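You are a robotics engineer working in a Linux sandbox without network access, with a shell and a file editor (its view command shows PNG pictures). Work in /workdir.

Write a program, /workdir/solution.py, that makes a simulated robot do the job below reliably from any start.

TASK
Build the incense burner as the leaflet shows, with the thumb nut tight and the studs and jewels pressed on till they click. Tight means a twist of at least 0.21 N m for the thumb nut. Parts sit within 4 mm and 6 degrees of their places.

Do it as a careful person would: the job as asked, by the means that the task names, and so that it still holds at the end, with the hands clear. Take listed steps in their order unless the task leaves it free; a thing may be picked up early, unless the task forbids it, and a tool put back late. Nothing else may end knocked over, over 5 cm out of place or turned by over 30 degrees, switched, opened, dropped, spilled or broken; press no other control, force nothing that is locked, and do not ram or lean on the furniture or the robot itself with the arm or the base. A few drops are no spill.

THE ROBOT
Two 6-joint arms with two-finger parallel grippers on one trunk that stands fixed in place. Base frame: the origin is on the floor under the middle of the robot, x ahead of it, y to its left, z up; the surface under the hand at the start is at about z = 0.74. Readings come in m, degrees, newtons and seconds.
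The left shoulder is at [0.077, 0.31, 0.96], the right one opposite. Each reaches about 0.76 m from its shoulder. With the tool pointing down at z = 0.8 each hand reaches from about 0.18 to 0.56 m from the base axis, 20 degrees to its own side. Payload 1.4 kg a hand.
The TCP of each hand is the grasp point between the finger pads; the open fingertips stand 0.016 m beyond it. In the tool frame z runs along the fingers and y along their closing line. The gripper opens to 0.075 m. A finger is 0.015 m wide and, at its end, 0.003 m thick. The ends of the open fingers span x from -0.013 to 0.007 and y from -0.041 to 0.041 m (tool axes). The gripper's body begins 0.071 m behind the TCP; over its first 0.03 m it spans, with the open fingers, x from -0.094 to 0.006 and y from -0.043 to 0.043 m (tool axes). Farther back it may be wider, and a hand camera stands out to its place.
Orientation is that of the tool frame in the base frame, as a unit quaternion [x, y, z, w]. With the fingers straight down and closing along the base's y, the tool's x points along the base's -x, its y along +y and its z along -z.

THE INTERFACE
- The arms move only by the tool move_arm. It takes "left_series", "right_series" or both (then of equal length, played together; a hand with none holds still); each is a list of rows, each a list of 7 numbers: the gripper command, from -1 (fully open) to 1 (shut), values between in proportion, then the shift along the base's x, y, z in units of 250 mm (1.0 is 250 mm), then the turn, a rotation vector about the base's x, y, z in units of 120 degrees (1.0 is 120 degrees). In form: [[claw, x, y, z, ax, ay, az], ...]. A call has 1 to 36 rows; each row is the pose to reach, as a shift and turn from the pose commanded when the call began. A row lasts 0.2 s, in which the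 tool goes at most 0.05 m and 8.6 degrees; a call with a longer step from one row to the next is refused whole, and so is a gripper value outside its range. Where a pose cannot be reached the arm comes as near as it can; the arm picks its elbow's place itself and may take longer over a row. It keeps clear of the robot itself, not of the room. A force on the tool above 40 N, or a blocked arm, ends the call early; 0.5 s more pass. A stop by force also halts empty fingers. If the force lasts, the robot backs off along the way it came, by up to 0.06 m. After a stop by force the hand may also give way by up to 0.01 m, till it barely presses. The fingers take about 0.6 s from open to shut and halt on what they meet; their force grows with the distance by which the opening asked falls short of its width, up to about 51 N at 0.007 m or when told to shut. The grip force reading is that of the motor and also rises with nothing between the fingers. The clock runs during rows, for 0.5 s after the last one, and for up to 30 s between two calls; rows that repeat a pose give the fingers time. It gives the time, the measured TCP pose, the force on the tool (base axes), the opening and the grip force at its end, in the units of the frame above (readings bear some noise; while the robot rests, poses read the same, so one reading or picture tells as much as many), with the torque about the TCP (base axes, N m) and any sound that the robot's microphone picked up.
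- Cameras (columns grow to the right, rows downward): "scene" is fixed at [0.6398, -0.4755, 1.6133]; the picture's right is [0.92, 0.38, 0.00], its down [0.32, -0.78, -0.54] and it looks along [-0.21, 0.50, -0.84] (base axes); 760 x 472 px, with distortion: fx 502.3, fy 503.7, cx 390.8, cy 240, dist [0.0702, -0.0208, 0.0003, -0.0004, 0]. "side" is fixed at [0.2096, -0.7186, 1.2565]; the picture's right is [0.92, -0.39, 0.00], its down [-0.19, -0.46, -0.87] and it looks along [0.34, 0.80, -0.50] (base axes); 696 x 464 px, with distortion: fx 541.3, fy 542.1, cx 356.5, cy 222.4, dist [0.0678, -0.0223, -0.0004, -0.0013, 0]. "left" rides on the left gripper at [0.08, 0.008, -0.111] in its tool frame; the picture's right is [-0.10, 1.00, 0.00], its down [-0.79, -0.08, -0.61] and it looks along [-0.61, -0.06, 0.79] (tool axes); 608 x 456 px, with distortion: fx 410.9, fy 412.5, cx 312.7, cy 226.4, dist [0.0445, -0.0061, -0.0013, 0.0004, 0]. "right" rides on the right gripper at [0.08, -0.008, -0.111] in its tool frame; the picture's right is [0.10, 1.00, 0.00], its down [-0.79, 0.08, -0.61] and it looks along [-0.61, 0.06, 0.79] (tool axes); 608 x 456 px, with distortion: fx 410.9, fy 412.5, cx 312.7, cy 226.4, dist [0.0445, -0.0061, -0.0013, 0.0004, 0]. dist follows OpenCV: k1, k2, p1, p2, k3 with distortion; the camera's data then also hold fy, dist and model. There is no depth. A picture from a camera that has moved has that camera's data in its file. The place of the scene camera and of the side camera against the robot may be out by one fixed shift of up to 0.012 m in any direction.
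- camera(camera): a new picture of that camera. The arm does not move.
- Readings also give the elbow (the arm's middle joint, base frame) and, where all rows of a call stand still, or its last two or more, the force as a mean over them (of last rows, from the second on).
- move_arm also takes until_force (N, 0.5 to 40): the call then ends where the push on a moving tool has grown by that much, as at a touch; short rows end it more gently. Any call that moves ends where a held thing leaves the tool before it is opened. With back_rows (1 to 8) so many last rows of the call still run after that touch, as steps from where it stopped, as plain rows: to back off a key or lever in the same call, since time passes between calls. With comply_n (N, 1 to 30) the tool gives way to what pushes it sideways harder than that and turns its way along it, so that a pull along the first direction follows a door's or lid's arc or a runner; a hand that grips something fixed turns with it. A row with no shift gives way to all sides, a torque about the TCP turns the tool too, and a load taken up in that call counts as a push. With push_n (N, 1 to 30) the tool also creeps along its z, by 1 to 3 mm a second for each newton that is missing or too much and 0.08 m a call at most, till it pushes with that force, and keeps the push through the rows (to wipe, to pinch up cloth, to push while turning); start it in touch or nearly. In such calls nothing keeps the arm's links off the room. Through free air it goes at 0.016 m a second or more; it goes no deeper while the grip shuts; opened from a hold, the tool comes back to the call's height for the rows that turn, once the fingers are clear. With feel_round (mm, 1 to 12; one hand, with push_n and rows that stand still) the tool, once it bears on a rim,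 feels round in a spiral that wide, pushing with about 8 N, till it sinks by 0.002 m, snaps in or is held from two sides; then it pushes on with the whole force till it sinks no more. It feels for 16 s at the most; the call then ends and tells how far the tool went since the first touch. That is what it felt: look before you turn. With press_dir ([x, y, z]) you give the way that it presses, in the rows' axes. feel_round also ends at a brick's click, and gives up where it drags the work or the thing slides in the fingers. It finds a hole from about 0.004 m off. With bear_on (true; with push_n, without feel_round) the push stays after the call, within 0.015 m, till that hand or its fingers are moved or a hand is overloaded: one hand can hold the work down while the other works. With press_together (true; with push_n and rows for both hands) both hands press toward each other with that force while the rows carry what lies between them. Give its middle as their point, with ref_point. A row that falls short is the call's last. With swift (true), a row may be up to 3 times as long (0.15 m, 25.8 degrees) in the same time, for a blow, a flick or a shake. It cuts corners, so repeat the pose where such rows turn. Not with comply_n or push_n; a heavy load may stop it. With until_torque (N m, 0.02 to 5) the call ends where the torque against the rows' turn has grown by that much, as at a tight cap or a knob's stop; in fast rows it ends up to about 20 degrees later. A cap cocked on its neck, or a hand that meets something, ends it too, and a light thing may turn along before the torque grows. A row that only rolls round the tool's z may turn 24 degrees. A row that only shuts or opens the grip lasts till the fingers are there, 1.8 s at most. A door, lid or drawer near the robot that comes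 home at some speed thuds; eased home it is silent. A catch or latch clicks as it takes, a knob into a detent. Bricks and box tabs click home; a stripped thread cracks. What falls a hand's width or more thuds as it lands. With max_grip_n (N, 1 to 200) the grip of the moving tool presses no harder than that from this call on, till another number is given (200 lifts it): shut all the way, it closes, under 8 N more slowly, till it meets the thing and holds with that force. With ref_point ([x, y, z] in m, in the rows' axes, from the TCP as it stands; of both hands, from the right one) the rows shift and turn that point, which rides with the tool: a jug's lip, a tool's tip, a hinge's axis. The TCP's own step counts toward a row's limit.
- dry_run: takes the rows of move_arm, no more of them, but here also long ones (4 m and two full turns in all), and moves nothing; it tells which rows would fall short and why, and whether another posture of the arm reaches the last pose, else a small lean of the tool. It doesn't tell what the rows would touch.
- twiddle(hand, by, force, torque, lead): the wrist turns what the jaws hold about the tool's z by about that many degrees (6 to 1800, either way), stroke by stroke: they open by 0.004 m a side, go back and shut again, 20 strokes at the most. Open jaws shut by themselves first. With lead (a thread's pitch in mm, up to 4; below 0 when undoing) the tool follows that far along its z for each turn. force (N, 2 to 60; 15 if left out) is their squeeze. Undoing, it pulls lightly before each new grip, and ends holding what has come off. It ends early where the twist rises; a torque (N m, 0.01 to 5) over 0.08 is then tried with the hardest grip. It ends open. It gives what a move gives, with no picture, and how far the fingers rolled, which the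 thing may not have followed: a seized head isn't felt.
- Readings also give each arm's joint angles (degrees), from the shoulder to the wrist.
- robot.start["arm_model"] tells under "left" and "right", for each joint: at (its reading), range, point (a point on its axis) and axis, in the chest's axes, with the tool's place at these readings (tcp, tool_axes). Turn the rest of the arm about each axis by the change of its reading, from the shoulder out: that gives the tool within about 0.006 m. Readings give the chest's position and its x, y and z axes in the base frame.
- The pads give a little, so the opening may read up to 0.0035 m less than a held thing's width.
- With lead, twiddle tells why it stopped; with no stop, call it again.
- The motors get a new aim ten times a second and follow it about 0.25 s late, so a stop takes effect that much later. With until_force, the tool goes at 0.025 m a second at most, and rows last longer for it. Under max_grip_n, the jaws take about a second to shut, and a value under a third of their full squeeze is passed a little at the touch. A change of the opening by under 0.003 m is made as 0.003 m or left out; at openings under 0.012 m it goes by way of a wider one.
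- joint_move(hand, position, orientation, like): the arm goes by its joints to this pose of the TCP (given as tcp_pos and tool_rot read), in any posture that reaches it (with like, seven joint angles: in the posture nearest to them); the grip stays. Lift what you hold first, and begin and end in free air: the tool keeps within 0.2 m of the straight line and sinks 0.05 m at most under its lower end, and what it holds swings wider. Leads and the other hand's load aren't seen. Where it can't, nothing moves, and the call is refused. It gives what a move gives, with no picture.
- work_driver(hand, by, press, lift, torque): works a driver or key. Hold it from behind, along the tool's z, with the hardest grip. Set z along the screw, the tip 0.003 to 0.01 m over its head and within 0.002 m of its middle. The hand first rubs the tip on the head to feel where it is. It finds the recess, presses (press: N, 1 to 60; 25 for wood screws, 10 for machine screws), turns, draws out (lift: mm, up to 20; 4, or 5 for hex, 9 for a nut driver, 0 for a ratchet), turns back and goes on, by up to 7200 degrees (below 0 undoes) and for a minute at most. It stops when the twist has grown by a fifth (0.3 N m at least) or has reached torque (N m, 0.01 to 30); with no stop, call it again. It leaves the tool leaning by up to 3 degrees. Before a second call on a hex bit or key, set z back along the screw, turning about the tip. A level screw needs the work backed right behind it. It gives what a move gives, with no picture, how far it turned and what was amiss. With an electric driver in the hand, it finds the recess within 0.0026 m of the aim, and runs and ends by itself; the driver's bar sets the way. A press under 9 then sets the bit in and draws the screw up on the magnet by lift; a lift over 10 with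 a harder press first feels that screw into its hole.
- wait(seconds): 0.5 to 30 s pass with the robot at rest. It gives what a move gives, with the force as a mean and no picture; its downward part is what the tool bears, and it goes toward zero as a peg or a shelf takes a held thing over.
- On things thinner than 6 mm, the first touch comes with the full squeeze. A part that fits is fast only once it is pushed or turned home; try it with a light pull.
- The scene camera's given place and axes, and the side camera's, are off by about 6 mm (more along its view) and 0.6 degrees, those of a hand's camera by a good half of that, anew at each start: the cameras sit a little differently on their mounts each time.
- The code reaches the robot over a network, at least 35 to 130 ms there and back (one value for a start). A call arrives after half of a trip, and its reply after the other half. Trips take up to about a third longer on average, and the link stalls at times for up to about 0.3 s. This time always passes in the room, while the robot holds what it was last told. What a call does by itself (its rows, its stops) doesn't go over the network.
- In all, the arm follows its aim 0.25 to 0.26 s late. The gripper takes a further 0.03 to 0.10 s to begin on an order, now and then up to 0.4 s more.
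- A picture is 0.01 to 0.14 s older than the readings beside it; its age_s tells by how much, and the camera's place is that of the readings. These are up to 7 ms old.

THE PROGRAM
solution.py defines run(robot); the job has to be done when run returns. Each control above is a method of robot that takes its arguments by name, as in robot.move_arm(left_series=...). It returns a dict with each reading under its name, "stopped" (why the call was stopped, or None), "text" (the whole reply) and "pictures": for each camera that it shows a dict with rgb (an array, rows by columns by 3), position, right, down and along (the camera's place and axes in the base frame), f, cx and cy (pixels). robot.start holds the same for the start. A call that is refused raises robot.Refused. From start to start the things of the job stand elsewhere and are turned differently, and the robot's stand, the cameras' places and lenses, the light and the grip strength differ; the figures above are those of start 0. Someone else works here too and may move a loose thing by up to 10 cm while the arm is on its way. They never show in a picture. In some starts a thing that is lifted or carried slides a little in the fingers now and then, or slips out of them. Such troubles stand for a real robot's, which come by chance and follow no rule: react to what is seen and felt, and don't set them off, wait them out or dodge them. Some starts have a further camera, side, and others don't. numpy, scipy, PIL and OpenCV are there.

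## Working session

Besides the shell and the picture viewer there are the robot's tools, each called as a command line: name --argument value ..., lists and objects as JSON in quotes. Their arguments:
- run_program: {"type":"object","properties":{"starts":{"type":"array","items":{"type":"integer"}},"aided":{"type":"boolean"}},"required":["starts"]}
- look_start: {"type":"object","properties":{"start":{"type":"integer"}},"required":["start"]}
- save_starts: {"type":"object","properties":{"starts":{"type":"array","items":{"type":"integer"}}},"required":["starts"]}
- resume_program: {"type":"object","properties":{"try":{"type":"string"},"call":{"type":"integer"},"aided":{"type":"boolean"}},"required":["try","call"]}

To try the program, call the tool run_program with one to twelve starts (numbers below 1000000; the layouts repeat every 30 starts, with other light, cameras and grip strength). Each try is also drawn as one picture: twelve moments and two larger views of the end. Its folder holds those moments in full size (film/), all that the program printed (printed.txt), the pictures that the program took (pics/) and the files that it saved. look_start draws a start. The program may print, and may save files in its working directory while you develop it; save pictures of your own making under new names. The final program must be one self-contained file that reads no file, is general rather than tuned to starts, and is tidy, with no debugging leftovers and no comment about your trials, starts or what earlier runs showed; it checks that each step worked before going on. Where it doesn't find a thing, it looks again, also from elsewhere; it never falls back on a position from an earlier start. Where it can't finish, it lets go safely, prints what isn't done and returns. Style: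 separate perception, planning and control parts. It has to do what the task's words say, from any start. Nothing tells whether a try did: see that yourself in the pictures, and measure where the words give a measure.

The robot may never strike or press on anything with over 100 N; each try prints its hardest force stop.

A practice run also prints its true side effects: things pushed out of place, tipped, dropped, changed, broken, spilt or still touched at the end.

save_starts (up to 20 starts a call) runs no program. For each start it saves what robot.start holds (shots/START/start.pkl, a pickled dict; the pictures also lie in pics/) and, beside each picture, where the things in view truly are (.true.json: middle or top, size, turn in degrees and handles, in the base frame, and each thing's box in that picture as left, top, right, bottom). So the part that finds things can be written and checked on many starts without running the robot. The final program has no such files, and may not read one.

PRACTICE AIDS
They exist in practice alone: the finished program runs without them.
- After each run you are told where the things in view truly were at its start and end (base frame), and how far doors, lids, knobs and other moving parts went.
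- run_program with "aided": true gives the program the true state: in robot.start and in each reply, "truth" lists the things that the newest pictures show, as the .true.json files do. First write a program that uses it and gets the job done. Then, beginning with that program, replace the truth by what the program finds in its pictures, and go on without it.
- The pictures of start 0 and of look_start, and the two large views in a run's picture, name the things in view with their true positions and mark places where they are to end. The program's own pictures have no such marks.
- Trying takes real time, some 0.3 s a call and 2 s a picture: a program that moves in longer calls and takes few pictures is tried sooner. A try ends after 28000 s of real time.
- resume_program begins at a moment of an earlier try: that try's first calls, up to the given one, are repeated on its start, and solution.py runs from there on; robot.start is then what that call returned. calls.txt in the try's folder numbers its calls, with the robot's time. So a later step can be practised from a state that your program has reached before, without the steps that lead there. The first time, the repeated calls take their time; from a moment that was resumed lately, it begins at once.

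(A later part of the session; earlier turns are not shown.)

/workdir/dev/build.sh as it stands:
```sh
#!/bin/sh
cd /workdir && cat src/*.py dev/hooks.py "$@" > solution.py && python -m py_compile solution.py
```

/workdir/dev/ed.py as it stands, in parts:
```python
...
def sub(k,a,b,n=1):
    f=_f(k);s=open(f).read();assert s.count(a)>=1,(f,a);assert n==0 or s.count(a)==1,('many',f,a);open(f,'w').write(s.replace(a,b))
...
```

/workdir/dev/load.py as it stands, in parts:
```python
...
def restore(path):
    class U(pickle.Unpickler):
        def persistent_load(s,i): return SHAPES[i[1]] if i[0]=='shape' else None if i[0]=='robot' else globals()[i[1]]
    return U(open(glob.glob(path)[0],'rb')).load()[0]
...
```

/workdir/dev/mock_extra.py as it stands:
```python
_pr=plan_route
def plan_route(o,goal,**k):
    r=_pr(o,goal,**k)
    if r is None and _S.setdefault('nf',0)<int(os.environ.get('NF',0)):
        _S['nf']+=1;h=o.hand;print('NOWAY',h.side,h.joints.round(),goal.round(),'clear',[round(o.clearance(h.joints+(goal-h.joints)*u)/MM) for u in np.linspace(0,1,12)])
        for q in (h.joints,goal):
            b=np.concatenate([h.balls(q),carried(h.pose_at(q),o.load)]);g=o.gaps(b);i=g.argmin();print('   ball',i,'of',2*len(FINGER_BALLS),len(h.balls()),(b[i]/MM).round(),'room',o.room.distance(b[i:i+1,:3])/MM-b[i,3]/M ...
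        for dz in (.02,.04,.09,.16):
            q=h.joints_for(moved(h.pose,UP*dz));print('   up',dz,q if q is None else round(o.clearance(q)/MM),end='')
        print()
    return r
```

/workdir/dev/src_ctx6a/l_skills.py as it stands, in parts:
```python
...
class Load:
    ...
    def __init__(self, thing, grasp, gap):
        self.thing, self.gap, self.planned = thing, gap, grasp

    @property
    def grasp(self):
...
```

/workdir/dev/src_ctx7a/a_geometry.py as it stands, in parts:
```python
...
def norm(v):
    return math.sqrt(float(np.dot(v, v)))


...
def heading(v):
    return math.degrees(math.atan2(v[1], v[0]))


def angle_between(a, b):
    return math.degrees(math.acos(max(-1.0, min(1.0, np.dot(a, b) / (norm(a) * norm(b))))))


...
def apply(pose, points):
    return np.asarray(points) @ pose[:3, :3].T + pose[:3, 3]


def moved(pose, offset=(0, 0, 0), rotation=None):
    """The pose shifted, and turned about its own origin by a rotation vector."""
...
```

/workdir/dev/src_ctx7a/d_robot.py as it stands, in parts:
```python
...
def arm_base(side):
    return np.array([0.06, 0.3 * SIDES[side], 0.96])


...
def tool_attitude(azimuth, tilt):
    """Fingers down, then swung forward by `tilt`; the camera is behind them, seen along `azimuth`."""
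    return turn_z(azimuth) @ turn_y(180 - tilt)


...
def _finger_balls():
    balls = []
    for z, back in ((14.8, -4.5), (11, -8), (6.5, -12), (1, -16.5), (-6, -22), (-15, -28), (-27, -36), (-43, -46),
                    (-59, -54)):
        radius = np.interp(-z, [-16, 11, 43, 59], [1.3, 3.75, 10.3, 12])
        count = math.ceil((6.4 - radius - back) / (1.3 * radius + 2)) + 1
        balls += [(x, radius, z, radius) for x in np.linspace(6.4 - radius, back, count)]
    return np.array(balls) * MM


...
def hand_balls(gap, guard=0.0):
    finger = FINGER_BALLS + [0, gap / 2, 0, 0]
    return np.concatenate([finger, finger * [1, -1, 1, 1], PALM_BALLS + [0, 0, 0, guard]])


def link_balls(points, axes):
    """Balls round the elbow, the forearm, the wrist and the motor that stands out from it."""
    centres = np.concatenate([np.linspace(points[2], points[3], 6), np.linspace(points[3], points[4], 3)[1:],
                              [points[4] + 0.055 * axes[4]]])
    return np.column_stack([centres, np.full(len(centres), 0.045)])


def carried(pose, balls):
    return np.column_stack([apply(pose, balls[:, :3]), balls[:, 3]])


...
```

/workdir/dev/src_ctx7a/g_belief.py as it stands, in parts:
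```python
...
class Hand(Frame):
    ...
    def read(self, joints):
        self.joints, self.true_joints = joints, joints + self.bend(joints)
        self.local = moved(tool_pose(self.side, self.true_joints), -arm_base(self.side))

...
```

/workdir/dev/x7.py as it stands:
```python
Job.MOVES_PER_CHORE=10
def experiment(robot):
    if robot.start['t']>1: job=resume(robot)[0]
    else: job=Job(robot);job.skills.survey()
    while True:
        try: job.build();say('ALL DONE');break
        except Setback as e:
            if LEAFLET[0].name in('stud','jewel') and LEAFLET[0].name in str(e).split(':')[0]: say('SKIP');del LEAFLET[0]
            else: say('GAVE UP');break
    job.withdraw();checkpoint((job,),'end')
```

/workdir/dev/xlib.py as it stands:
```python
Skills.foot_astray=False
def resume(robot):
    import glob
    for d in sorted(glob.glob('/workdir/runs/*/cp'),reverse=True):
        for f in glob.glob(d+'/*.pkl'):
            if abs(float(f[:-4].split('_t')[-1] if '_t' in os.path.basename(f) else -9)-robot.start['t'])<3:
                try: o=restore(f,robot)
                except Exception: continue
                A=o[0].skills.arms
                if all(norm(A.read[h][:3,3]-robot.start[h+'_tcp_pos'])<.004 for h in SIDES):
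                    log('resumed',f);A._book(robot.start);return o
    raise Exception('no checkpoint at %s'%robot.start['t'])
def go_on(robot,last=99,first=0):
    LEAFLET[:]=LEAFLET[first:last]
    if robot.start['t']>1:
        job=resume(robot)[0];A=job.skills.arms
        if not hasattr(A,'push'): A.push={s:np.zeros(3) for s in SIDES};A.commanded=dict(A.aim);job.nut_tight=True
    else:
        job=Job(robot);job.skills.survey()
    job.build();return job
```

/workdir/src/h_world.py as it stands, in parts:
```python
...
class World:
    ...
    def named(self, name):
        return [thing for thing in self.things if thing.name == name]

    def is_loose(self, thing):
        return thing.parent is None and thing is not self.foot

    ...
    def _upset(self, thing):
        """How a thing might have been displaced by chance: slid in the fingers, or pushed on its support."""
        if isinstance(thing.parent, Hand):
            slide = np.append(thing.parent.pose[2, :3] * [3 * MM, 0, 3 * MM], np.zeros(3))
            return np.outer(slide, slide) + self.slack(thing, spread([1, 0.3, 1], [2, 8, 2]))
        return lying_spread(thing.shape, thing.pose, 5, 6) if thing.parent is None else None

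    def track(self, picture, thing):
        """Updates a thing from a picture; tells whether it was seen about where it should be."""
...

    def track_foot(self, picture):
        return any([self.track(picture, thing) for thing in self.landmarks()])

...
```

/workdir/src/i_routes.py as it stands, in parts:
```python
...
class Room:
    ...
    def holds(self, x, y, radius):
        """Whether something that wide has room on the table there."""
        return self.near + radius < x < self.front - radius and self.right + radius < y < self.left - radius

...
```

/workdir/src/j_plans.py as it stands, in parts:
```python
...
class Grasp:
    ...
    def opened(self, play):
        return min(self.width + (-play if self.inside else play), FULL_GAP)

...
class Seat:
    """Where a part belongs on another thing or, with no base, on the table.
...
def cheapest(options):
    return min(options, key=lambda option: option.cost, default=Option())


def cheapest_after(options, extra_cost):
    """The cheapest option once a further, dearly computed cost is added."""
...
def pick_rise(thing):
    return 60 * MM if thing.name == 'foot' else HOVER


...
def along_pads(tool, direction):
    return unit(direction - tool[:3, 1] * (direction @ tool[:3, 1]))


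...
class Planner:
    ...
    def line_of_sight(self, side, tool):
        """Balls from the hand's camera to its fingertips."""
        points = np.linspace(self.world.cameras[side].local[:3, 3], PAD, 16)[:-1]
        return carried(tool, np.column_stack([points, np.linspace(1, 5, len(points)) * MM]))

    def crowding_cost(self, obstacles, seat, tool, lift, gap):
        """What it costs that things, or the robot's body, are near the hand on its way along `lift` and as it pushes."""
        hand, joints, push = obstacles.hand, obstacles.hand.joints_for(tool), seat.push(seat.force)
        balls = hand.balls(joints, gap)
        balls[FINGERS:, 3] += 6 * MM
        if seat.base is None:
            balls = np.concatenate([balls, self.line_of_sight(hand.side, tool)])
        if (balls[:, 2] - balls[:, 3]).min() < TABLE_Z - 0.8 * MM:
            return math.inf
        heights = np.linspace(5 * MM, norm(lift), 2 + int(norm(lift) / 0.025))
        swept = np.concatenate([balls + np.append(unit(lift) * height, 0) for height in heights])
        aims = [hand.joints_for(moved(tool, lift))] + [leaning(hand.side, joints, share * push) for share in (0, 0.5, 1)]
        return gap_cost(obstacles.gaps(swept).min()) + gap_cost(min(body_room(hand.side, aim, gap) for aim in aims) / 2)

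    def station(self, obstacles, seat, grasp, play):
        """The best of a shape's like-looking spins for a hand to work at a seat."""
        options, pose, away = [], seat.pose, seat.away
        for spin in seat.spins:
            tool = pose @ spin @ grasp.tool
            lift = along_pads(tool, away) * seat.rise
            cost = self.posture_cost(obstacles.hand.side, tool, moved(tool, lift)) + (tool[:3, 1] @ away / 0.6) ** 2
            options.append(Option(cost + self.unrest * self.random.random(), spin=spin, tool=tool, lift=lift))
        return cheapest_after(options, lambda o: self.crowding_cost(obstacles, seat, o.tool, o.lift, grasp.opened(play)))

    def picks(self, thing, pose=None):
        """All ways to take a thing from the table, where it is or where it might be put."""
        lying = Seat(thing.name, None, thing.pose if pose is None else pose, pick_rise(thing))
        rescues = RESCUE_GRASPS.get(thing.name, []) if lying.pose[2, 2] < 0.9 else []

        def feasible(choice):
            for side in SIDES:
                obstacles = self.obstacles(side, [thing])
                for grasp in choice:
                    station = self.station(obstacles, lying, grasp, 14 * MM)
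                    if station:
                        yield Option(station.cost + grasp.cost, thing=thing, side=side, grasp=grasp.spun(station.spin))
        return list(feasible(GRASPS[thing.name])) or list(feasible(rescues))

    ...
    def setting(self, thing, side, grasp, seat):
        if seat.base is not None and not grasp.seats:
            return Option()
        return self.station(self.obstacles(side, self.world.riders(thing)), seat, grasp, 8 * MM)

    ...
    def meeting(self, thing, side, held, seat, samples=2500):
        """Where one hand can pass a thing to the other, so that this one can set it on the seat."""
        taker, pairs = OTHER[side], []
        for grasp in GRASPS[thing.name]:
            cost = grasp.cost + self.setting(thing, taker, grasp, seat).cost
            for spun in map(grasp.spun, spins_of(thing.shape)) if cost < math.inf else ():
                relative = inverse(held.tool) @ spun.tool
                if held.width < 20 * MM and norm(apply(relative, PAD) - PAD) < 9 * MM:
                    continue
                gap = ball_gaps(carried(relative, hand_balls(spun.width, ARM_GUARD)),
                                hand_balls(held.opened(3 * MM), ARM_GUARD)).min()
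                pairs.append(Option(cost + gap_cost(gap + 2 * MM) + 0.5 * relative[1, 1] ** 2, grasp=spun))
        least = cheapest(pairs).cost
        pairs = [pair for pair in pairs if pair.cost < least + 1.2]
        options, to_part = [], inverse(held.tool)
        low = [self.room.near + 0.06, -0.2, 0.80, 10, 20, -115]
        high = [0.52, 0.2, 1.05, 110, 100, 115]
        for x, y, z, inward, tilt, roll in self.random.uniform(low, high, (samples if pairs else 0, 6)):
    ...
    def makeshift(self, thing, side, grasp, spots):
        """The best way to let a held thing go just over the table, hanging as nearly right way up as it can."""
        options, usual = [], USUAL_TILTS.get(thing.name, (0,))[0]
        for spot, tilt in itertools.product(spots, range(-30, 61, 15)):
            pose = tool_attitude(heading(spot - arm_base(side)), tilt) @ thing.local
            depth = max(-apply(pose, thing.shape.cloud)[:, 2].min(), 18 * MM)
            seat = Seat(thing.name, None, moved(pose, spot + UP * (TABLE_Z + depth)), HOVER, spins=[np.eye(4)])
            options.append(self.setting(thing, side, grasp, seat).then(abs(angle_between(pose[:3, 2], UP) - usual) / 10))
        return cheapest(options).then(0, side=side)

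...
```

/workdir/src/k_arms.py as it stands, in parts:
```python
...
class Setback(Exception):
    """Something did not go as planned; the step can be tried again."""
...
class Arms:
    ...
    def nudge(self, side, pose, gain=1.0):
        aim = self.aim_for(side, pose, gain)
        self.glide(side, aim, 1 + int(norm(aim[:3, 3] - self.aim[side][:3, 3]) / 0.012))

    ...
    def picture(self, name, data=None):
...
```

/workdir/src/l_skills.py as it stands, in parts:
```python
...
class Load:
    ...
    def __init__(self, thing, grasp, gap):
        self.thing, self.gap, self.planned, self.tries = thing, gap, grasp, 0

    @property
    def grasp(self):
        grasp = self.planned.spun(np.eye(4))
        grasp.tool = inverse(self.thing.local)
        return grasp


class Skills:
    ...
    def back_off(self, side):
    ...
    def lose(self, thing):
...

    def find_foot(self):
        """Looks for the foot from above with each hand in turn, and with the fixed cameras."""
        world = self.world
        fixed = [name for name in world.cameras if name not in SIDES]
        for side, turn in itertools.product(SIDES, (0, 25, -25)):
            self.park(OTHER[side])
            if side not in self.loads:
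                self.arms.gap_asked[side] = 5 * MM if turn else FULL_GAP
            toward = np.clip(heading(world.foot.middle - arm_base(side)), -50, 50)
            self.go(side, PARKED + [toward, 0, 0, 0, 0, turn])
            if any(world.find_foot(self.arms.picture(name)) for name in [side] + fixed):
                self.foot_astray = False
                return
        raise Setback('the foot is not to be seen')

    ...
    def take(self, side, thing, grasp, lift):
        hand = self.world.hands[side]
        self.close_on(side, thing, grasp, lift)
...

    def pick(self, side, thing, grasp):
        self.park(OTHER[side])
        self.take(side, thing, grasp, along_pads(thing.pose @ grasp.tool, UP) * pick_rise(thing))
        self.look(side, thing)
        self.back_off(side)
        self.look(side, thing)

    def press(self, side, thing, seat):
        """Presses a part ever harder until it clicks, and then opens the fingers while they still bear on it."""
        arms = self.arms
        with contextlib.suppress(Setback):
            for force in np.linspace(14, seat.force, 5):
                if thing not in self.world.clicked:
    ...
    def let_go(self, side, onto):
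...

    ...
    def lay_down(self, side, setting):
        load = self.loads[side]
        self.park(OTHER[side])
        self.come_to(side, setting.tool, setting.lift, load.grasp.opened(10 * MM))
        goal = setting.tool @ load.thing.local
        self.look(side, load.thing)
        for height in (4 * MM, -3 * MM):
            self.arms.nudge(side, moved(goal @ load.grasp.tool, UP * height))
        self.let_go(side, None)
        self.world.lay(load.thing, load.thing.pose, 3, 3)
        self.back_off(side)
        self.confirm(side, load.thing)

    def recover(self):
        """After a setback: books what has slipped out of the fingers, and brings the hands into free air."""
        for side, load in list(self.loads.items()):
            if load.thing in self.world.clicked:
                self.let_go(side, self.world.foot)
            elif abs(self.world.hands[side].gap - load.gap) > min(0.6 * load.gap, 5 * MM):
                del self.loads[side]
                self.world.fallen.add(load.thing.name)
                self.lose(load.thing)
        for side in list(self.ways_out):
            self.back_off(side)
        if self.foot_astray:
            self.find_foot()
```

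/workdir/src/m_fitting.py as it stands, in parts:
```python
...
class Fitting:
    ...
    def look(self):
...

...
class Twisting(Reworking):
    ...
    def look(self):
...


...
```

```bash
cd /workdir && cp -r src dev/src_ctx8a && cat dev/ed.py && PYTHONPATH=dev python - <<'E'
from ed import *
sub('d',"""(-15, -28), (-27, -36), (-43, -46),
                    (-59, -54)):""","""(-15, -31), (-27, -46), (-43, -66),
                    (-59, -85)):""")
sub('d',"points[4] + 0.055 * axes[4]","points[4] + 0.067 * axes[4]")
sub('j','''    def crowding_cost(self, obstacles, seat, tool, lift, gap):''','''    def crowding_cost(self, obstacles, seat, tool, lift, gap, width):''')
sub('j','''            balls = np.concatenate([balls, self.line_of_sight(hand.side, tool)])''',
'''            balls = np.concatenate([balls, hand.balls(joints, width)[:FINGERS], self.line_of_sight(hand.side, tool)])''')
sub('j','''        return cheapest_after(options, lambda o: self.crowding_cost(obstacles, seat, o.tool, o.lift, grasp.opened(play)))''',
'''        gaps = grasp.opened(play), grasp.width
        return cheapest_after(options, lambda o: self.crowding_cost(obstacles, seat, o.tool, o.lift, *gaps))''')
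sub('j','''        return list(feasible(GRASPS[thing.name])) or list(feasible(rescues))''',
'''        usual = list(feasible(GRASPS[thing.name]))
        return usual if cheapest(usual).cost < 2 * STRAINED else usual + list(feasible(rescues))''')
sub('j','''            pose = tool_attitude(heading(spot - arm_base(side)), tilt) @ thing.local
            depth = max(-apply(pose, thing.shape.cloud)[:, 2].min(), 18 * MM)
            seat = Seat(thing.name, None, moved(pose, spot + UP * (TABLE_Z + depth)), HOVER, spins=[np.eye(4)])
''','''            attitude = tool_attitude(heading(spot - arm_base(side)), tilt)
            pose, balls = attitude @ thing.local, carried(attitude, hand_balls(grasp.width))
            lowest = min(apply(pose, thing.shape.cloud)[:, 2].min(), (balls[:, 2] - balls[:, 3]).min() - MM)
            seat = Seat(thing.name, None, moved(pose, spot + UP * (TABLE_Z - lowest)), HOVER, spins=[np.eye(4)])
''')
sub('l','''        self.take(side, thing, grasp, along_pads(thing.pose @ grasp.tool, UP) * pick_rise(thing))
        self.look(side, thing)
        self.back_off(side)
        self.look(side, thing)
''','''        self.take(side, thing, grasp, along_pads(thing.pose @ grasp.tool, UP) * pick_rise(thing))
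        self.look(side, thing)
        way_out, down = self.ways_out[side], self.world.hands[side].pose
        self.back_off(side)
        if not self.world.holds(self.arms.picture(side), thing):
            self.ways_out[side] = way_out
            self.book_slip(side)
            self.arms.nudge(side, down)
            raise Setback(f'the {thing.name} has not come along')
''')
sub('l','''            elif abs(self.world.hands[side].gap - load.gap) > min(0.6 * load.gap, 5 * MM):
                del self.loads[side]
                self.world.fallen.add(load.thing.name)
                self.lose(load.thing)
''','''            elif abs(self.world.hands[side].gap - load.gap) > min(0.6 * load.gap, 5 * MM):
                self.book_slip(side)
''')
sub('l','''    def find_foot(self):''','''    def book_slip(self, side):
        thing = self.loads.pop(side).thing
        self.world.fallen.add(thing.name)
        self.lose(thing)

    def find_foot(self):''')
sub('h','''    def track_foot(self, picture):''','''    def holds(self, picture, thing):
        """Tracks a held thing; false only where the picture plainly shows that it is not in the fingers."""
        if self.track(picture, thing):
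            return True
        fit = self.fit(picture, thing, self._upset(thing))
        return fit is not None and fit.merit > 0.3

    def track_foot(self, picture):''')
sub('l','''        for height in (4 * MM, -3 * MM):
            self.arms.nudge(side, moved(goal @ load.grasp.tool, UP * height))
        self.let_go(side, None)
''','''        for height in (4 * MM, -3 * MM, -3 * MM):
            if (load.thing.pose - goal)[2, 3] > 1.5 * MM:
                self.arms.nudge(side, moved(goal @ load.grasp.tool, UP * height))
        load.tries += 1
        if (load.thing.pose - goal)[2, 3] > (2 + 2 * load.tries) * MM:
            raise Setback(f'the {load.thing.name} does not get down to the table')
        self.let_go(side, None)
''')
E
cat dev/mock.py | head -60; ls runs/030_start158/cp | head -12; ls runs/030_start170/cp | tail -12
```

```text
import glob
def _f(k): return glob.glob(f'/workdir/src/{k}*')[0] if len(k)<3 else '/workdir/'+k
def sub(k,a,b,n=1):
    f=_f(k);s=open(f).read();assert s.count(a)>=1,(f,a);assert n==0 or s.count(a)==1,('many',f,a);open(f,'w').write(s.replace(a,b))
def span(k,a,b,new):
    f=_f(k);s=open(f).read();i=s.index(a);j=s.index(b,i+1) if b else len(s);open(f,'w').write(s[:i]+new+s[j:])
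# offline smoke test of planner + job logic: mock.py CHECKPOINT_GLOB [first]   (perfect motion, no perception)
import glob,sys,os
paths=sorted(glob.glob(os.path.abspath(sys.argv[1])))
os.makedirs('/tmp/mock/%d'%os.getpid(),exist_ok=True);os.chdir('/tmp/mock/%d'%os.getpid())
for f in sorted(glob.glob('/workdir/src/*.py'))+['/workdir/dev/hooks.py']: exec(compile(open(f).read(),f,'exec'))
checkpoint=lambda *a:None
class Mock:
    class Refused(Exception): pass
    def __init__(s): s.start={};s.stop={};s.twist=0
    def move_arm(s,**k):
        A=s.job.skills.arms;w=A.world;r=dict(stopped=None,text='',t=0)
        for side in SIDES:
            pose,gap=A.read[side],w.hands[side].gap
            if side+'_series' in k:
                rows=np.array(k[side+'_series']);d=np.diff(np.r_[np.zeros((1,6)),rows[:,1:]],axis=0)
                if np.linalg.norm(d[:,:3],axis=1).max()>.2 or np.linalg.norm(d[:,3:],axis=1).max()>8.9/120*1.25: raise s.Refused('step')
                for row in rows:
                    p=twisted(A.commanded[side],row[1:]*spread(250,120))
                    if solve_joints(side,p,-3) is None: r['text']='out of reach row 1: short by 0.01 m'
                    else: pose=p
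                gap=(1-rows[-1,0])/2*FULL_GAP
                if abs(rows[-1,0])==1 and side in s.stop: gap=s.stop[side]
                if 13<norm(A.push[side])<15 and len(rows)==7: r['text']+='\nheard: snap'
                if 'until_torque' in k: r['stopped']='torque'
            q=cv2.Rodrigues(pose[:3,:3])[0][:,0];a=norm(q)
            r.update({side+'_tcp_pos':pose[:3,3],side+'_tool_rot':np.r_[q/a*math.sin(a/2),math.cos(a/2)],side+'_finger_gap':gap,side+'_force':[0,0,0],side+'_grasp_force':0,side+'_wrist_torque':[0,0,.5]})
        return r
@_wrap(Arms,'_stages')
def _(old,s,side,aims,pushes): return [(c,a,pushes[-1]) for c,a,_ in old(s,side,aims,[0*p for p in pushes])]
Arms.picture=lambda s,*a:None
ScrewFitting.LEAST_DEPTH=.002
World.track=lambda s,*a,**k:True
Skills.lose=Skills.search=World.lies_otherwise=World.detect=World.map_table=World.rests_at=Fitting.bears_on_gate=lambda *a:None
@_wrap(Skills,'close_on')
def _(old,s,side,thing,grasp,*a): s.arms.robot._r.stop[side]=grasp.width;old(s,side,thing,grasp,*a)
@_wrap(Tightening,'grip')
def _(old,s): s.arms.robot._r.stop[s.side]=s.grasp.width;old(s)
if os.path.exists('/workdir/dev/mock_extra.py'): exec(open('/workdir/dev/mock_extra.py').read())
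for path in paths:
    name=path.split('/')[-3];_LOG=open('/tmp/mock/%s.txt'%name,'w',buffering=1);t0=time.process_time()
    m=Mock();job=m.job=restore(path,_Robot(m))[0];A=job.skills.arms
    A.free_lead={s:np.zeros(6) for s in SIDES};A.push={s:np.zeros(3) for s in SIDES};A.aim=dict(A.read);A.commanded=dict(A.aim)
    job.__dict__.setdefault('reworks',collections.Counter());job.__dict__.setdefault('hemmed_in',set());job.__dict__.setdefault('doubted',set());job.__dict__.setdefault('latest',None);job.world.__dict__.setdefault('clicked',set());job.__dict__.setdefault('nut_tight',False);job.skills.__dict__.setdefault('foot_astray',False)
    if 'prepare' in globals(): prepare(job)
    try: job.build();res='ok'
    except Setback as e: res='FAIL %s'%e
    except Exception: res=traceback.format_exc()[-600:]
    L=open('/tmp/mock/%s.txt'%name).read().split('\n')
    print(name,res,'calls',_S['call'],'cpu %.0f'%(time.process_time()-t0),'moves',sum('## move' in l for l in L),dict(collections.Counter(l.split('SETBACK')[1][:50] for l in L if 'SETBACK' in l and 'torque' not in l)),flush=True)
0037_stud_t81.5.pkl
0074_stud_t120.6.pkl
0145_stud_t225.6.pkl
0198_stud_t307.2.pkl
0223_stud_t355.7.pkl
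0230_stud_t378.9.pkl
0236_stud_t390.5.pkl
0242_stud_t401.3.pkl
0248_stud_t412.0.pkl
0255_stud_t423.4.pkl
0261_stud_t434.4.pkl
0267_stud_t445.1.pkl
0736_washer_t1075.5.pkl
0764_nut_t1110.7.pkl
0775_nut_t1126.8.pkl
0777_nut_t1128.8.pkl
0781_nut_t1139.2.pkl
0796_nut_t1160.8.pkl
0803_nut_t1168.1.pkl
0813_nut_t1178.5.pkl
0823_nut_t1188.5.pkl
0833_nut_t1198.6.pkl
0843_nut_t1208.7.pkl
0855_end_t1223.8.pkl
```

```bash
cd /workdir && PYTHONPATH=dev python - <<'E'
from ed import *
sub('l','''        self.thing, self.gap, self.planned, self.tries = thing, gap, grasp, 0
''','''        self.thing, self.gap, self.planned = thing, gap, grasp
        self.tries = self.stalls = 0
''')
sub('l','''        load.tries += 1
        if (load.thing.pose - goal)[2, 3] > (2 + 2 * load.tries) * MM:
''','''        if (load.thing.pose - goal)[2, 3] > (4 + 2 * load.stalls) * MM:
            load.stalls += 1
''')
E
sed -i 's/^World.track=lambda s,\*a,\*\*k:True/World.track=lambda s,*a,**k:True/' dev/mock.py
(python dev/mock.py 'runs/030_start158/cp/0223*' & python dev/mock.py 'runs/030_start170/cp/0781*'; wait); grep "##" /tmp/mock/030_start158.txt | head -20; grep "##" /tmp/mock/030_start170.txt | head -12
```

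```text
030_start170 ok calls 884 cpu 4 moves 5 {}
030_start158 FAIL could not fit 1 more stud: None calls 257 cpu 5 moves 1 {' could not fit 1 more stud: None': 1}
[223] ## move stud left cost 8.7 tilt 0 [215.  23. 749.] to [320.  43. 760.]
[228] ## pass cost 4.0 [419. -76. 920.]
[238] ## fit stud right cost 0.5 tilt 35 [ 47.  34. 114.   7.  23. -34.]
[257] ## DONE stud [0.  0.1 0.  0.  0.  0. ] clicked cpu 4
[257] ## SETBACK could not fit 1 more stud: None
[781] ## move nut right cost 7.8 tilt 0 [ 529. -112.  754.] to [378.  55. 892.]
[788] ## pass cost 3.2 [ 468. -115.  982.]
[799] ## fit nut left cost 0.7 tilt 0 [-32.  34.  76.  72.   1. -58.]
[819] ## DONE nut [-0.1 -0.   5.5  0.   0.   0. ]  cpu 2
[819] ## tighten left
[826] ## SETBACK the left arm was stopped (torque)
[834] ## TIGHT [-0.1 -0.   5.5  0.   0.   0. ]
[834] ## move body right cost 0.5 tilt 30 [ 643. -276.  790.] to [378.  55. 870.]
[840] ## fit body right cost 0.2 tilt 30 [ 51.  21.  87.  44.  15. -39.]
[849] ## DONE body [-0.1  0.1  0.  -0.  -0.  -0. ]  cpu 3
[849] ## move liner right cost 4.4 tilt 45 [ 704. -404.  758.] to [378.  55. 926.]
[855] ## fit liner right cost 0.6 tilt 45 [ 41.  22.  90.  34.  33. -40.]
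```

```bash
cd /workdir && cat > /tmp/t.py <<'E'
exec(open('/workdir/dev/load.py').read())
job=restore(glob.glob('/workdir/runs/030_start158/cp/0223*')[0])[0]
for t in job.world.named('stud'):
    if job.world.is_loose(t):
        print(t.middle/MM,angle_between(t.pose[:3,2],UP),heading(t.pose[:3,2]))
        for p in sorted(job.picks(t),key=lambda p:p.cost)[:8]: print(p.side,round(p.cost,1),p.grasp.width,p.grasp.away,apply(p.grasp.tool,PAD)/MM)
E
python /tmp/t.py; (python dev/mock.py 'runs/030_start1[56]*/cp/003*' & python dev/mock.py 'runs/030_start17*/cp/003*'; wait)
```

```text
[215.3   23.19 749.03] 144.98599332224242 -7.139837007160244
right 3.6 0.013800000000000002 [-0.84 -0.22 -0.5 ] [0.  0.  3.7]
right 4.3 0.013800000000000002 [-0.84 -0.22 -0.5 ] [-2.51 -0.67  2.2 ]
left 4.6 0.013800000000000002 [-0.87  0.   -0.5 ] [-2.6  0.   2.2]
left 4.7 0.013800000000000002 [-0.87  0.   -0.5 ] [0.  0.  3.7]
right 8.2 0.013800000000000002 [-0.93 -0.25 -0.26] [-2.8  -0.75  2.92]
right 14.8 0.0044 [-0. -0. -1.] [ -0.    -0.   -11.36]
030_start170 ok calls 533 cpu 27 moves 26 {}
030_start158 ok calls 525 cpu 44 moves 25 {}
030_start159 ok calls 488 cpu 26 moves 23 {}
030_start171 ok calls 553 cpu 67 moves 27 {}
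030_start168 ok calls 511 cpu 25 moves 24 {}
030_start169 ok calls 518 cpu 25 moves 25 {}
030_start172 ok calls 544 cpu 30 moves 27 {}
030_start173 ok calls 523 cpu 34 moves 25 {}
```

```bash
cd /workdir && PYTHONPATH=dev python - <<'E'
from ed import *
sub('j','''        for grasp in GRASPS[thing.name]:
            cost = grasp.cost + self.setting(thing, taker, grasp, seat).cost
''','''        for grasp in GRASPS[thing.name]:
            if grasp.width == held.width < 20 * MM:  # too small a hold for four fingers
                continue
            cost = grasp.cost + self.setting(thing, taker, grasp, seat).cost
''')
sub('j','''                if held.width < 20 * MM and norm(apply(relative, PAD) - PAD) < 9 * MM:
                    continue
''','')
E
python dev/mock.py 'runs/030_start158/cp/0223*'; grep "##" /tmp/mock/030_start158.txt | head -20; dev/build.sh dev/xlib.py dev/x7.py
```

```text
030_start158 FAIL could not fit 1 more stud: None calls 272 cpu 15 moves 2 {' could not fit 1 more stud: None': 1}
[223] ## move stud right cost 12.7 tilt 0 [215.  23. 749.] to [259. -20. 750.]
[236] ## move stud right cost 8.7 tilt -40 [260. -20. 749.] to [319. 159. 760.]
[241] ## pass cost 3.1 [418. 127. 935.]
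[252] ## fit stud left cost 0.6 tilt 15 [-45.  31. 113.  26. -10.  43.]
[272] ## DONE stud [-0.1 -0.1 -0.   0.   0.   0. ] clicked cpu 15
[272] ## SETBACK could not fit 1 more stud: None
```

run_program --starts '[174,175,176,177,178,179,158,159,170]'

```text
start 174: the program ran to its end; ended at 1631 s after 1114 calls; force stops 0; side effects: none; picture: runs/033_start174/film.png
truly, at the start (base frame, m): burner foot middle [0.5, 0.068, 0.822], turned -90.0 degrees; brass band middle [0.435, 0.184, 0.745], turned 54.0 degrees; turned bead middle [0.339, 0.371, 0.756], turned -76.0 degrees; brass band middle [0.476, -0.048, 0.745], turned 95.0 degrees; flared neck middle [0.497, 0.416, 0.752], turned 51.0 degrees; square capital middle [0.634, 0.302, 0.753], turned -139.0 degrees; thick washer middle [0.667, 0.413, 0.743], turned -166.0 degrees; burner body middle [0.582, -0.082, 0.79], turned -120.0 degrees; brass liner middle [0.755, -0.206, 0.758], turned 131.0 degrees; iron grate middle [0.477, -0.13, 0.75], turned 23.0 degrees; pierced lid middle [0.424, -0.312, 0.766], turned 77.0 degrees; thumb nut middle [0.66, 0.118, 0.747], turned 165.0 degrees; brass corner stud middle [0.556, -0.179, 0.749], turned -48.0 degrees; red jewel middle [0.354, 0.18, 0.746], turned -7.0 degrees; brass corner stud middle [0.348, 0.134, 0.749], turned 10.0 degrees; red jewel middle [0.625, 0.202, 0.746], turned -112.0 degrees
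truly, at the end (base frame, m): burner foot middle [0.358, 0.063, 0.822], turned -180.0 degrees; brass band middle [0.359, 0.064, 0.789], turned -127.0 degrees; turned bead middle [0.358, 0.063, 0.81], turned 135.0 degrees; brass band middle [0.359, 0.063, 0.831], turned 155.0 degrees; flared neck middle [0.358, 0.062, 0.847], turned 10.0 degrees; square capital middle [0.358, 0.063, 0.872], turned -179.0 degrees; thick washer middle [0.358, 0.062, 0.888], turned 139.0 degrees; burner body middle [0.358, 0.063, 0.919], turned 1.0 degrees; brass liner middle [0.358, 0.064, 0.944], turned -179.0 degrees; iron grate middle [0.358, 0.063, 0.94], turned 54.0 degrees; pierced lid middle [0.358, 0.063, 0.981], turned 91.0 degrees; thumb nut middle [0.358, 0.063, 0.899], turned 68.0 degrees; brass corner stud middle [0.416, 0.121, 0.762], turned 86.0 degrees; red jewel middle [0.358, 0.1, 0.776], turned -25.0 degrees; brass corner stud middle [0.416, 0.005, 0.761], turned 63.0 degrees; red jewel middle [0.358, 0.026, 0.776], turned 139.0 degrees

start 175: the program ran to its end; ended at 1767 s after 1224 calls; force stops 0; side effects: none; picture: runs/033_start175/film.png
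truly, at the start (base frame, m): burner foot middle [0.5, 0.068, 0.822], turned -90.0 degrees; brass band middle [0.507, 0.244, 0.745], turned -160.0 degrees; turned bead middle [0.411, 0.491, 0.756], turned 108.0 degrees; brass band middle [0.565, 0.383, 0.745], turned 26.0 degrees; flared neck middle [0.319, 0.276, 0.752], turned -76.0 degrees; square capital middle [0.656, 0.237, 0.753], turned -84.0 degrees; thick washer middle [0.382, 0.128, 0.743], turned -124.0 degrees; burner body middle [0.637, -0.096, 0.79], turned 75.0 degrees; brass liner middle [0.498, -0.153, 0.758], turned 74.0 degrees; iron grate middle [0.318, -0.065, 0.75], turned -81.0 degrees; pierced lid middle [0.654, 0.11, 0.766], turned 100.0 degrees; thumb nut middle [0.449, 0.295, 0.747], turned -91.0 degrees; brass corner stud middle [0.388, -0.269, 0.749], turned -20.0 degrees; red jewel middle [0.374, 0.352, 0.746], turned -160.0 degrees; brass corner stud middle [0.656, -0.188, 0.749], turned 57.0 degrees; red jewel middle [0.382, 0.076, 0.746], turned -167.0 degrees
truly, at the end (base frame, m): burner foot middle [0.371, 0.058, 0.822], turned 179.0 degrees; brass band middle [0.37, 0.058, 0.789], turned -173.0 degrees; turned bead middle [0.371, 0.058, 0.81], turned 136.0 degrees; brass band middle [0.372, 0.058, 0.831], turned -77.0 degrees; flared neck middle [0.371, 0.058, 0.847], turned -108.0 degrees; square capital middle [0.371, 0.058, 0.872], turned -91.0 degrees; thick washer middle [0.371, 0.059, 0.888], turned -154.0 degrees; burner body middle [0.371, 0.059, 0.919], turned 90.0 degrees; brass liner middle [0.371, 0.059, 0.944], turned -180.0 degrees; iron grate middle [0.371, 0.059, 0.94], turned -78.0 degrees; pierced lid middle [0.37, 0.06, 0.981], turned 90.0 degrees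; thumb nut middle [0.371, 0.058, 0.899], turned 169.0 degrees; brass corner stud middle [0.428, -0.001, 0.762], turned 144.0 degrees; red jewel middle [0.334, 0.059, 0.776], turned 52.0 degrees; brass corner stud middle [0.431, 0.115, 0.762], turned 42.0 degrees; red jewel middle [0.372, 0.096, 0.776], turned -62.0 degrees

start 176: the program ran to its end; ended at 909 s after 622 calls; force stops 0; side effects: none; picture: runs/033_start176/film.png
truly, at the start (base frame, m): burner foot middle [0.5, 0.018, 0.822], turned -90.0 degrees; brass band middle [0.606, 0.115, 0.745], turned -176.0 degrees; turned bead middle [0.624, 0.278, 0.756], turned 123.0 degrees; brass band middle [0.433, 0.14, 0.745], turned -150.0 degrees; flared neck middle [0.607, 0.424, 0.752], turned -179.0 degrees; square capital middle [0.32, 0.196, 0.753], turned 90.0 degrees; thick washer middle [0.531, 0.435, 0.743], turned -3.0 degrees; burner body middle [0.686, -0.196, 0.79], turned -131.0 degrees; brass liner middle [0.697, -0.335, 0.758], turned -149.0 degrees; iron grate middle [0.556, -0.277, 0.75], turned 19.0 degrees; pierced lid middle [0.317, -0.254, 0.766], turned -128.0 degrees; thumb nut middle [0.449, 0.292, 0.747], turned -87.0 degrees; brass corner stud middle [0.428, -0.347, 0.749], turned -8.0 degrees; red jewel middle [0.355, 0.018, 0.746], turned -134.0 degrees; brass corner stud middle [0.433, -0.112, 0.749], turned -142.0 degrees; red jewel middle [0.536, -0.139, 0.746], turned -105.0 degrees
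truly, at the end (base frame, m): burner foot middle [0.358, 0.041, 0.822], turned -176.0 degrees; brass band middle [0.606, 0.115, 0.745], turned -176.0 degrees; turned bead middle [0.624, 0.278, 0.756], turned 123.0 degrees; brass band middle [0.441, 0.197, 0.745], turned -164.0 degrees; flared neck middle [0.607, 0.424, 0.752], turned -179.0 degrees; square capital middle [0.32, 0.196, 0.753], turned 90.0 degrees; thick washer middle [0.531, 0.435, 0.743], turned -3.0 degrees; burner body middle [0.686, -0.196, 0.79], turned -131.0 degrees; brass liner middle [0.697, -0.335, 0.758], turned -149.0 degrees; iron grate middle [0.556, -0.277, 0.75], turned 19.0 degrees; pierced lid middle [0.317, -0.254, 0.766], turned -128.0 degrees; thumb nut middle [0.449, 0.292, 0.747], turned -87.0 degrees; brass corner stud middle [0.411, 0.104, 0.761], turned -24.0 degrees; red jewel middle [0.395, 0.044, 0.776], turned 149.0 degrees; brass corner stud middle [0.296, 0.095, 0.761], turned -22.0 degrees; red jewel middle [0.361, 0.004, 0.776], turned -137.0 degrees

start 177: the program ran to its end; ended at 1541 s after 1064 calls; force stops 0; side effects: none; picture: runs/033_start177/film.png
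truly, at the start (base frame, m): burner foot middle [0.481, 0.119, 0.822], turned -169.0 degrees; brass band middle [0.336, 0.152, 0.745], turned -105.0 degrees; turned bead middle [0.488, 0.531, 0.756], turned -128.0 degrees; brass band middle [0.306, -0.003, 0.745], turned 56.0 degrees; flared neck middle [0.445, 0.274, 0.752], turned 89.0 degrees; square capital middle [0.6, 0.28, 0.753], turned -89.0 degrees; thick washer middle [0.468, 0.4, 0.743], turned -95.0 degrees; burner body middle [0.611, -0.055, 0.79], turned -90.0 degrees; brass liner middle [0.491, -0.253, 0.758], turned 29.0 degrees; iron grate middle [0.474, -0.038, 0.75], turned -153.0 degrees; pierced lid middle [0.333, -0.241, 0.766], turned -126.0 degrees; thumb nut middle [0.561, 0.402, 0.747], turned 105.0 degrees; brass corner stud middle [0.608, -0.244, 0.749], turned 170.0 degrees; red jewel middle [0.621, 0.368, 0.746], turned 66.0 degrees; brass corner stud middle [0.365, 0.111, 0.749], turned 84.0 degrees; red jewel middle [0.415, 0.474, 0.746], turned 152.0 degrees
truly, at the end (base frame, m): burner foot middle [0.366, 0.091, 0.822], turned 92.0 degrees; brass band middle [0.367, 0.092, 0.789], turned -177.0 degrees; turned bead middle [0.367, 0.091, 0.81], turned 156.0 degrees; brass band middle [0.366, 0.091, 0.831], turned 42.0 degrees; flared neck middle [0.366, 0.091, 0.847], turned 61.0 degrees; square capital middle [0.366, 0.091, 0.872], turned -88.0 degrees; thick washer middle [0.366, 0.091, 0.888], turned -149.0 degrees; burner body middle [0.366, 0.093, 0.919], turned -87.0 degrees; brass liner middle [0.365, 0.092, 0.944], turned 93.0 degrees; iron grate middle [0.366, 0.092, 0.94], turned -149.0 degrees; pierced lid middle [0.365, 0.092, 0.981], turned 2.0 degrees;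 thumb nut middle [0.366, 0.091, 0.899], turned 87.0 degrees; brass corner stud middle [0.307, 0.148, 0.761], turned 101.0 degrees; red jewel middle [0.368, 0.054, 0.776], turned -28.0 degrees; brass corner stud middle [0.426, 0.035, 0.761], turned 28.0 degrees; red jewel middle [0.404, 0.093, 0.776], turned 40.0 degrees

start 178: the program ran to its end; ended at 1712 s after 1162 calls; force stops 0; side effects: none; picture: runs/033_start178/film.png
truly, at the start (base frame, m): burner foot middle [0.5, 0.068, 0.822], turned -90.0 degrees; brass band middle [0.371, 0.03, 0.745], turned -136.0 degrees; turned bead middle [0.621, 0.504, 0.756], turned -46.0 degrees; brass band middle [0.61, -0.014, 0.745], turned -115.0 degrees; flared neck middle [0.485, 0.336, 0.752], turned 70.0 degrees; square capital middle [0.61, 0.262, 0.753], turned -99.0 degrees; thick washer middle [0.428, 0.409, 0.743], turned -119.0 degrees; burner body middle [0.613, -0.101, 0.79], turned -180.0 degrees; brass liner middle [0.486, -0.179, 0.758], turned 83.0 degrees; iron grate middle [0.658, 0.111, 0.75], turned -80.0 degrees; pierced lid middle [0.582, -0.232, 0.766], turned -91.0 degrees; thumb nut middle [0.387, 0.235, 0.747], turned 42.0 degrees; brass corner stud middle [0.516, -0.039, 0.749], turned 32.0 degrees; red jewel middle [0.284, 0.239, 0.746], turned 13.0 degrees; brass corner stud middle [0.344, 0.164, 0.749], turned 155.0 degrees; red jewel middle [0.424, 0.314, 0.746], turned 43.0 degrees
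truly, at the end (base frame, m): burner foot middle [0.381, 0.028, 0.822], turned 180.0 degrees; brass band middle [0.381, 0.028, 0.789], turned 74.0 degrees; turned bead middle [0.382, 0.029, 0.81], turned -107.0 degrees; brass band middle [0.381, 0.03, 0.831], turned -116.0 degrees; flared neck middle [0.381, 0.028, 0.847], turned 40.0 degrees; square capital middle [0.381, 0.028, 0.872], turned -90.0 degrees; thick washer middle [0.381, 0.028, 0.888], turned 168.0 degrees; burner body middle [0.382, 0.029, 0.919], turned 180.0 degrees; brass liner middle [0.382, 0.028, 0.944], turned 91.0 degrees; iron grate middle [0.38, 0.028, 0.94], turned -79.0 degrees; pierced lid middle [0.38, 0.029, 0.981], turned -89.0 degrees; thumb nut middle [0.381, 0.028, 0.899], turned 11.0 degrees; brass corner stud middle [0.439, 0.086, 0.762], turned 100.0 degrees; red jewel middle [0.381, 0.066, 0.776], turned 19.0 degrees; brass corner stud middle [0.439, -0.03, 0.761], turned -5.0 degrees; red jewel middle [0.381, -0.009, 0.776], turned -80.0 degrees

start 179: the program ran to its end; ended at 1702 s after 1247 calls; force stops 0; side effects: none; picture: runs/033_start179/film.png
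truly, at the start (base frame, m): burner foot middle [0.5, -0.082, 0.822], turned -90.0 degrees; brass band middle [0.305, -0.071, 0.745], turned -85.0 degrees; turned bead middle [0.443, 0.054, 0.756], turned 97.0 degrees; brass band middle [0.476, -0.266, 0.745], turned 169.0 degrees; flared neck middle [0.532, 0.323, 0.752], turned 53.0 degrees; square capital middle [0.573, 0.104, 0.753], turned -178.0 degrees; thick washer middle [0.492, 0.15, 0.743], turned -117.0 degrees; burner body middle [0.629, -0.23, 0.79], turned 133.0 degrees; brass liner middle [0.672, -0.418, 0.758], turned 102.0 degrees; iron grate middle [0.316, -0.366, 0.75], turned 95.0 degrees; pierced lid middle [0.326, -0.19, 0.766], turned 101.0 degrees; thumb nut middle [0.436, 0.13, 0.747], turned 44.0 degrees; brass corner stud middle [0.436, -0.181, 0.749], turned 163.0 degrees; red jewel middle [0.517, -0.179, 0.746], turned 1.0 degrees; brass corner stud middle [0.387, -0.061, 0.749], turned 141.0 degrees; red jewel middle [0.375, 0.056, 0.746], turned -111.0 degrees
truly, at the end (base frame, m): burner foot middle [0.366, -0.026, 0.822], turned 2.0 degrees; brass band middle [0.367, -0.026, 0.789], turned -8.0 degrees; turned bead middle [0.366, -0.026, 0.81], turned -21.0 degrees; brass band middle [0.367, -0.026, 0.831], turned 157.0 degrees; flared neck middle [0.367, -0.026, 0.847], turned 9.0 degrees; square capital middle [0.367, -0.026, 0.872], turned 91.0 degrees; thick washer middle [0.366, -0.026, 0.888], turned -141.0 degrees; burner body middle [0.366, -0.024, 0.919], turned -179.0 degrees; brass liner middle [0.368, -0.024, 0.944], turned 91.0 degrees; iron grate middle [0.369, -0.023, 0.94], turned -159.0 degrees; pierced lid middle [0.368, -0.023, 0.981], turned 91.0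 degrees; thumb nut middle [0.366, -0.026, 0.899], turned -167.0 degrees; brass corner stud middle [0.311, -0.086, 0.761], turned 61.0 degrees; red jewel middle [0.368, -0.064, 0.776], turned -9.0 degrees; brass corner stud middle [0.306, 0.03, 0.761], turned -160.0 degrees; red jewel middle [0.365, 0.011, 0.776], turned -24.0 degrees

start 158: the program ran to its end; ended at 1784 s after 1187 calls; force stops 0; side effects: none; picture: runs/033_start158/film.png
truly, at the start (base frame, m): burner foot middle [0.481, 0.083, 0.822], turned -5.0 degrees; brass band middle [0.348, 0.294, 0.745], turned 11.0 degrees; turned bead middle [0.219, 0.284, 0.756], turned -17.0 degrees; brass band middle [0.432, 0.377, 0.745], turned 82.0 degrees; flared neck middle [0.608, 0.402, 0.752], turned -74.0 degrees; square capital middle [0.449, 0.244, 0.753], turned -67.0 degrees; thick washer middle [0.352, 0.192, 0.743], turned -64.0 degrees; burner body middle [0.421, -0.163, 0.79], turned 2.0 degrees; brass liner middle [0.6, -0.293, 0.758], turned -112.0 degrees; iron grate middle [0.229, -0.252, 0.75], turned 27.0 degrees; pierced lid middle [0.436, -0.272, 0.766], turned -50.0 degrees; thumb nut middle [0.607, 0.32, 0.747], turned -87.0 degrees; brass corner stud middle [0.213, 0.023, 0.749], turned 106.0 degrees; red jewel middle [0.223, 0.398, 0.746], turned 16.0 degrees; brass corner stud middle [0.352, -0.163, 0.747], turned -19.0 degrees; red jewel middle [0.256, 0.08, 0.746], turned -177.0 degrees
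truly, at the end (base frame, m): burner foot middle [0.376, 0.101, 0.822], turned -90.0 degrees; brass band middle [0.377, 0.101, 0.789], turned -124.0 degrees; turned bead middle [0.377, 0.101, 0.81], turned -107.0 degrees; brass band middle [0.375, 0.101, 0.831], turned -22.0 degrees; flared neck middle [0.377, 0.101, 0.848], turned -119.0 degrees; square capital middle [0.376, 0.101, 0.872], turned -90.0 degrees; thick washer middle [0.377, 0.101, 0.888], turned -89.0 degrees; burner body middle [0.378, 0.101, 0.919], turned 90.0 degrees; brass liner middle [0.379, 0.101, 0.944], turned -2.0 degrees; iron grate middle [0.38, 0.1, 0.94], turned -34.0 degrees; pierced lid middle [0.377, 0.101, 0.981], turned -2.0 degrees; thumb nut middle [0.376, 0.101, 0.899], turned -179.0 degrees; brass corner stud middle [0.318, 0.043, 0.761], turned -31.0 degrees; red jewel middle [0.376, 0.064, 0.776], turned 170.0 degrees; brass corner stud middle [0.26, -0.021, 0.749], turned -7.0 degrees; red jewel middle [0.339, 0.101, 0.776], turned 68.0 degrees

start 159: the program ran to its end; ended at 1736 s after 1194 calls; force stops 0; side effects: none; picture: runs/033_start159/film.png
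truly, at the start (base frame, m): burner foot middle [0.532, 0.075, 0.822], turned 72.0 degrees; brass band middle [0.328, 0.464, 0.745], turned -146.0 degrees; turned bead middle [0.425, 0.387, 0.756], turned -173.0 degrees; brass band middle [0.584, 0.482, 0.745], turned 14.0 degrees; flared neck middle [0.656, 0.347, 0.752], turned 65.0 degrees; square capital middle [0.582, 0.231, 0.753], turned -105.0 degrees; thick washer middle [0.439, 0.231, 0.743], turned 123.0 degrees; burner body middle [0.643, -0.101, 0.79], turned -105.0 degrees; brass liner middle [0.605, -0.319, 0.758], turned -39.0 degrees; iron grate middle [0.479, -0.246, 0.75], turned 95.0 degrees; pierced lid middle [0.487, -0.345, 0.766], turned -153.0 degrees; thumb nut middle [0.524, 0.341, 0.747], turned 148.0 degrees; brass corner stud middle [0.488, -0.039, 0.749], turned 180.0 degrees; red jewel middle [0.429, 0.321, 0.746], turned 170.0 degrees; brass corner stud middle [0.398, 0.066, 0.749], turned -49.0 degrees; red jewel middle [0.295, 0.222, 0.746], turned -143.0 degrees
truly, at the end (base frame, m): burner foot middle [0.366, 0.04, 0.822], turned 0.0 degrees; brass band middle [0.367, 0.04, 0.789], turned 43.0 degrees; turned bead middle [0.367, 0.04, 0.81], turned 40.0 degrees; brass band middle [0.365, 0.04, 0.831], turned 0.0 degrees; flared neck middle [0.367, 0.039, 0.848], turned 27.0 degrees; square capital middle [0.366, 0.04, 0.872], turned -87.0 degrees; thick washer middle [0.366, 0.039, 0.888], turned 99.0 degrees; burner body middle [0.368, 0.041, 0.919], turned -87.0 degrees; brass liner middle [0.368, 0.042, 0.944], turned 2.0 degrees; iron grate middle [0.368, 0.043, 0.94], turned 143.0 degrees; pierced lid middle [0.366, 0.041, 0.981], turned -88.0 degrees; thumb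 nut middle [0.366, 0.04, 0.899], turned 107.0 degrees; brass corner stud middle [0.425, -0.018, 0.761], turned -52.0 degrees; red jewel middle [0.403, 0.04, 0.776], turned 70.0 degrees; brass corner stud middle [0.309, -0.019, 0.761], turned 88.0 degrees; red jewel middle [0.366, 0.077, 0.776], turned -79.0 degrees

start 170: the program ran to its end; ended at 1755 s after 1200 calls; force stops 0; side effects: none; picture: runs/033_start170/film.png
truly, at the start (base frame, m): burner foot middle [0.5, -0.082, 0.822], turned -90.0 degrees; brass band middle [0.525, -0.2, 0.745], turned -93.0 degrees; turned bead middle [0.388, 0.299, 0.756], turned 147.0 degrees; brass band middle [0.37, -0.053, 0.745], turned -6.0 degrees; flared neck middle [0.333, 0.031, 0.752], turned 30.0 degrees; square capital middle [0.551, 0.11, 0.753], turned 33.0 degrees; thick washer middle [0.321, 0.21, 0.743], turned -105.0 degrees; burner body middle [0.637, -0.268, 0.79], turned -87.0 degrees; brass liner middle [0.699, -0.396, 0.758], turned -152.0 degrees; iron grate middle [0.368, -0.443, 0.75], turned 80.0 degrees; pierced lid middle [0.474, -0.296, 0.766], turned -142.0 degrees; thumb nut middle [0.604, -0.13, 0.747], turned -82.0 degrees; brass corner stud middle [0.33, -0.299, 0.749], turned 125.0 degrees; red jewel middle [0.291, 0.096, 0.746], turned 69.0 degrees; brass corner stud middle [0.305, -0.104, 0.749], turned 112.0 degrees; red jewel middle [0.52, 0.283, 0.746], turned 152.0 degrees
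truly, at the end (base frame, m): burner foot middle [0.369, 0.066, 0.822], turned 0.0 degrees; brass band middle [0.369, 0.066, 0.831], turned -33.0 degrees; turned bead middle [0.37, 0.066, 0.81], turned 11.0 degrees; brass band middle [0.369, 0.064, 0.789], turned -157.0 degrees; flared neck middle [0.37, 0.066, 0.848], turned 45.0 degrees; square capital middle [0.369, 0.066, 0.872], turned 90.0 degrees; thick washer middle [0.369, 0.065, 0.888], turned -132.0 degrees; burner body middle [0.369, 0.067, 0.919], turned 1.0 degrees; brass liner middle [0.371, 0.066, 0.944], turned -90.0 degrees; iron grate middle [0.372, 0.066, 0.94], turned 156.0 degrees; pierced lid middle [0.37, 0.066, 0.981], turned -90.0 degrees; thumb nut middle [0.369, 0.066, 0.899], turned -68.0 degrees; brass corner stud middle [0.311, 0.008, 0.761], turned 82.0 degrees; red jewel middle [0.406, 0.065, 0.776], turned 104.0 degrees; brass corner stud middle [0.311, 0.124, 0.761], turned -100.0 degrees; red jewel middle [0.332, 0.066, 0.776], turned -145.0 degrees
```

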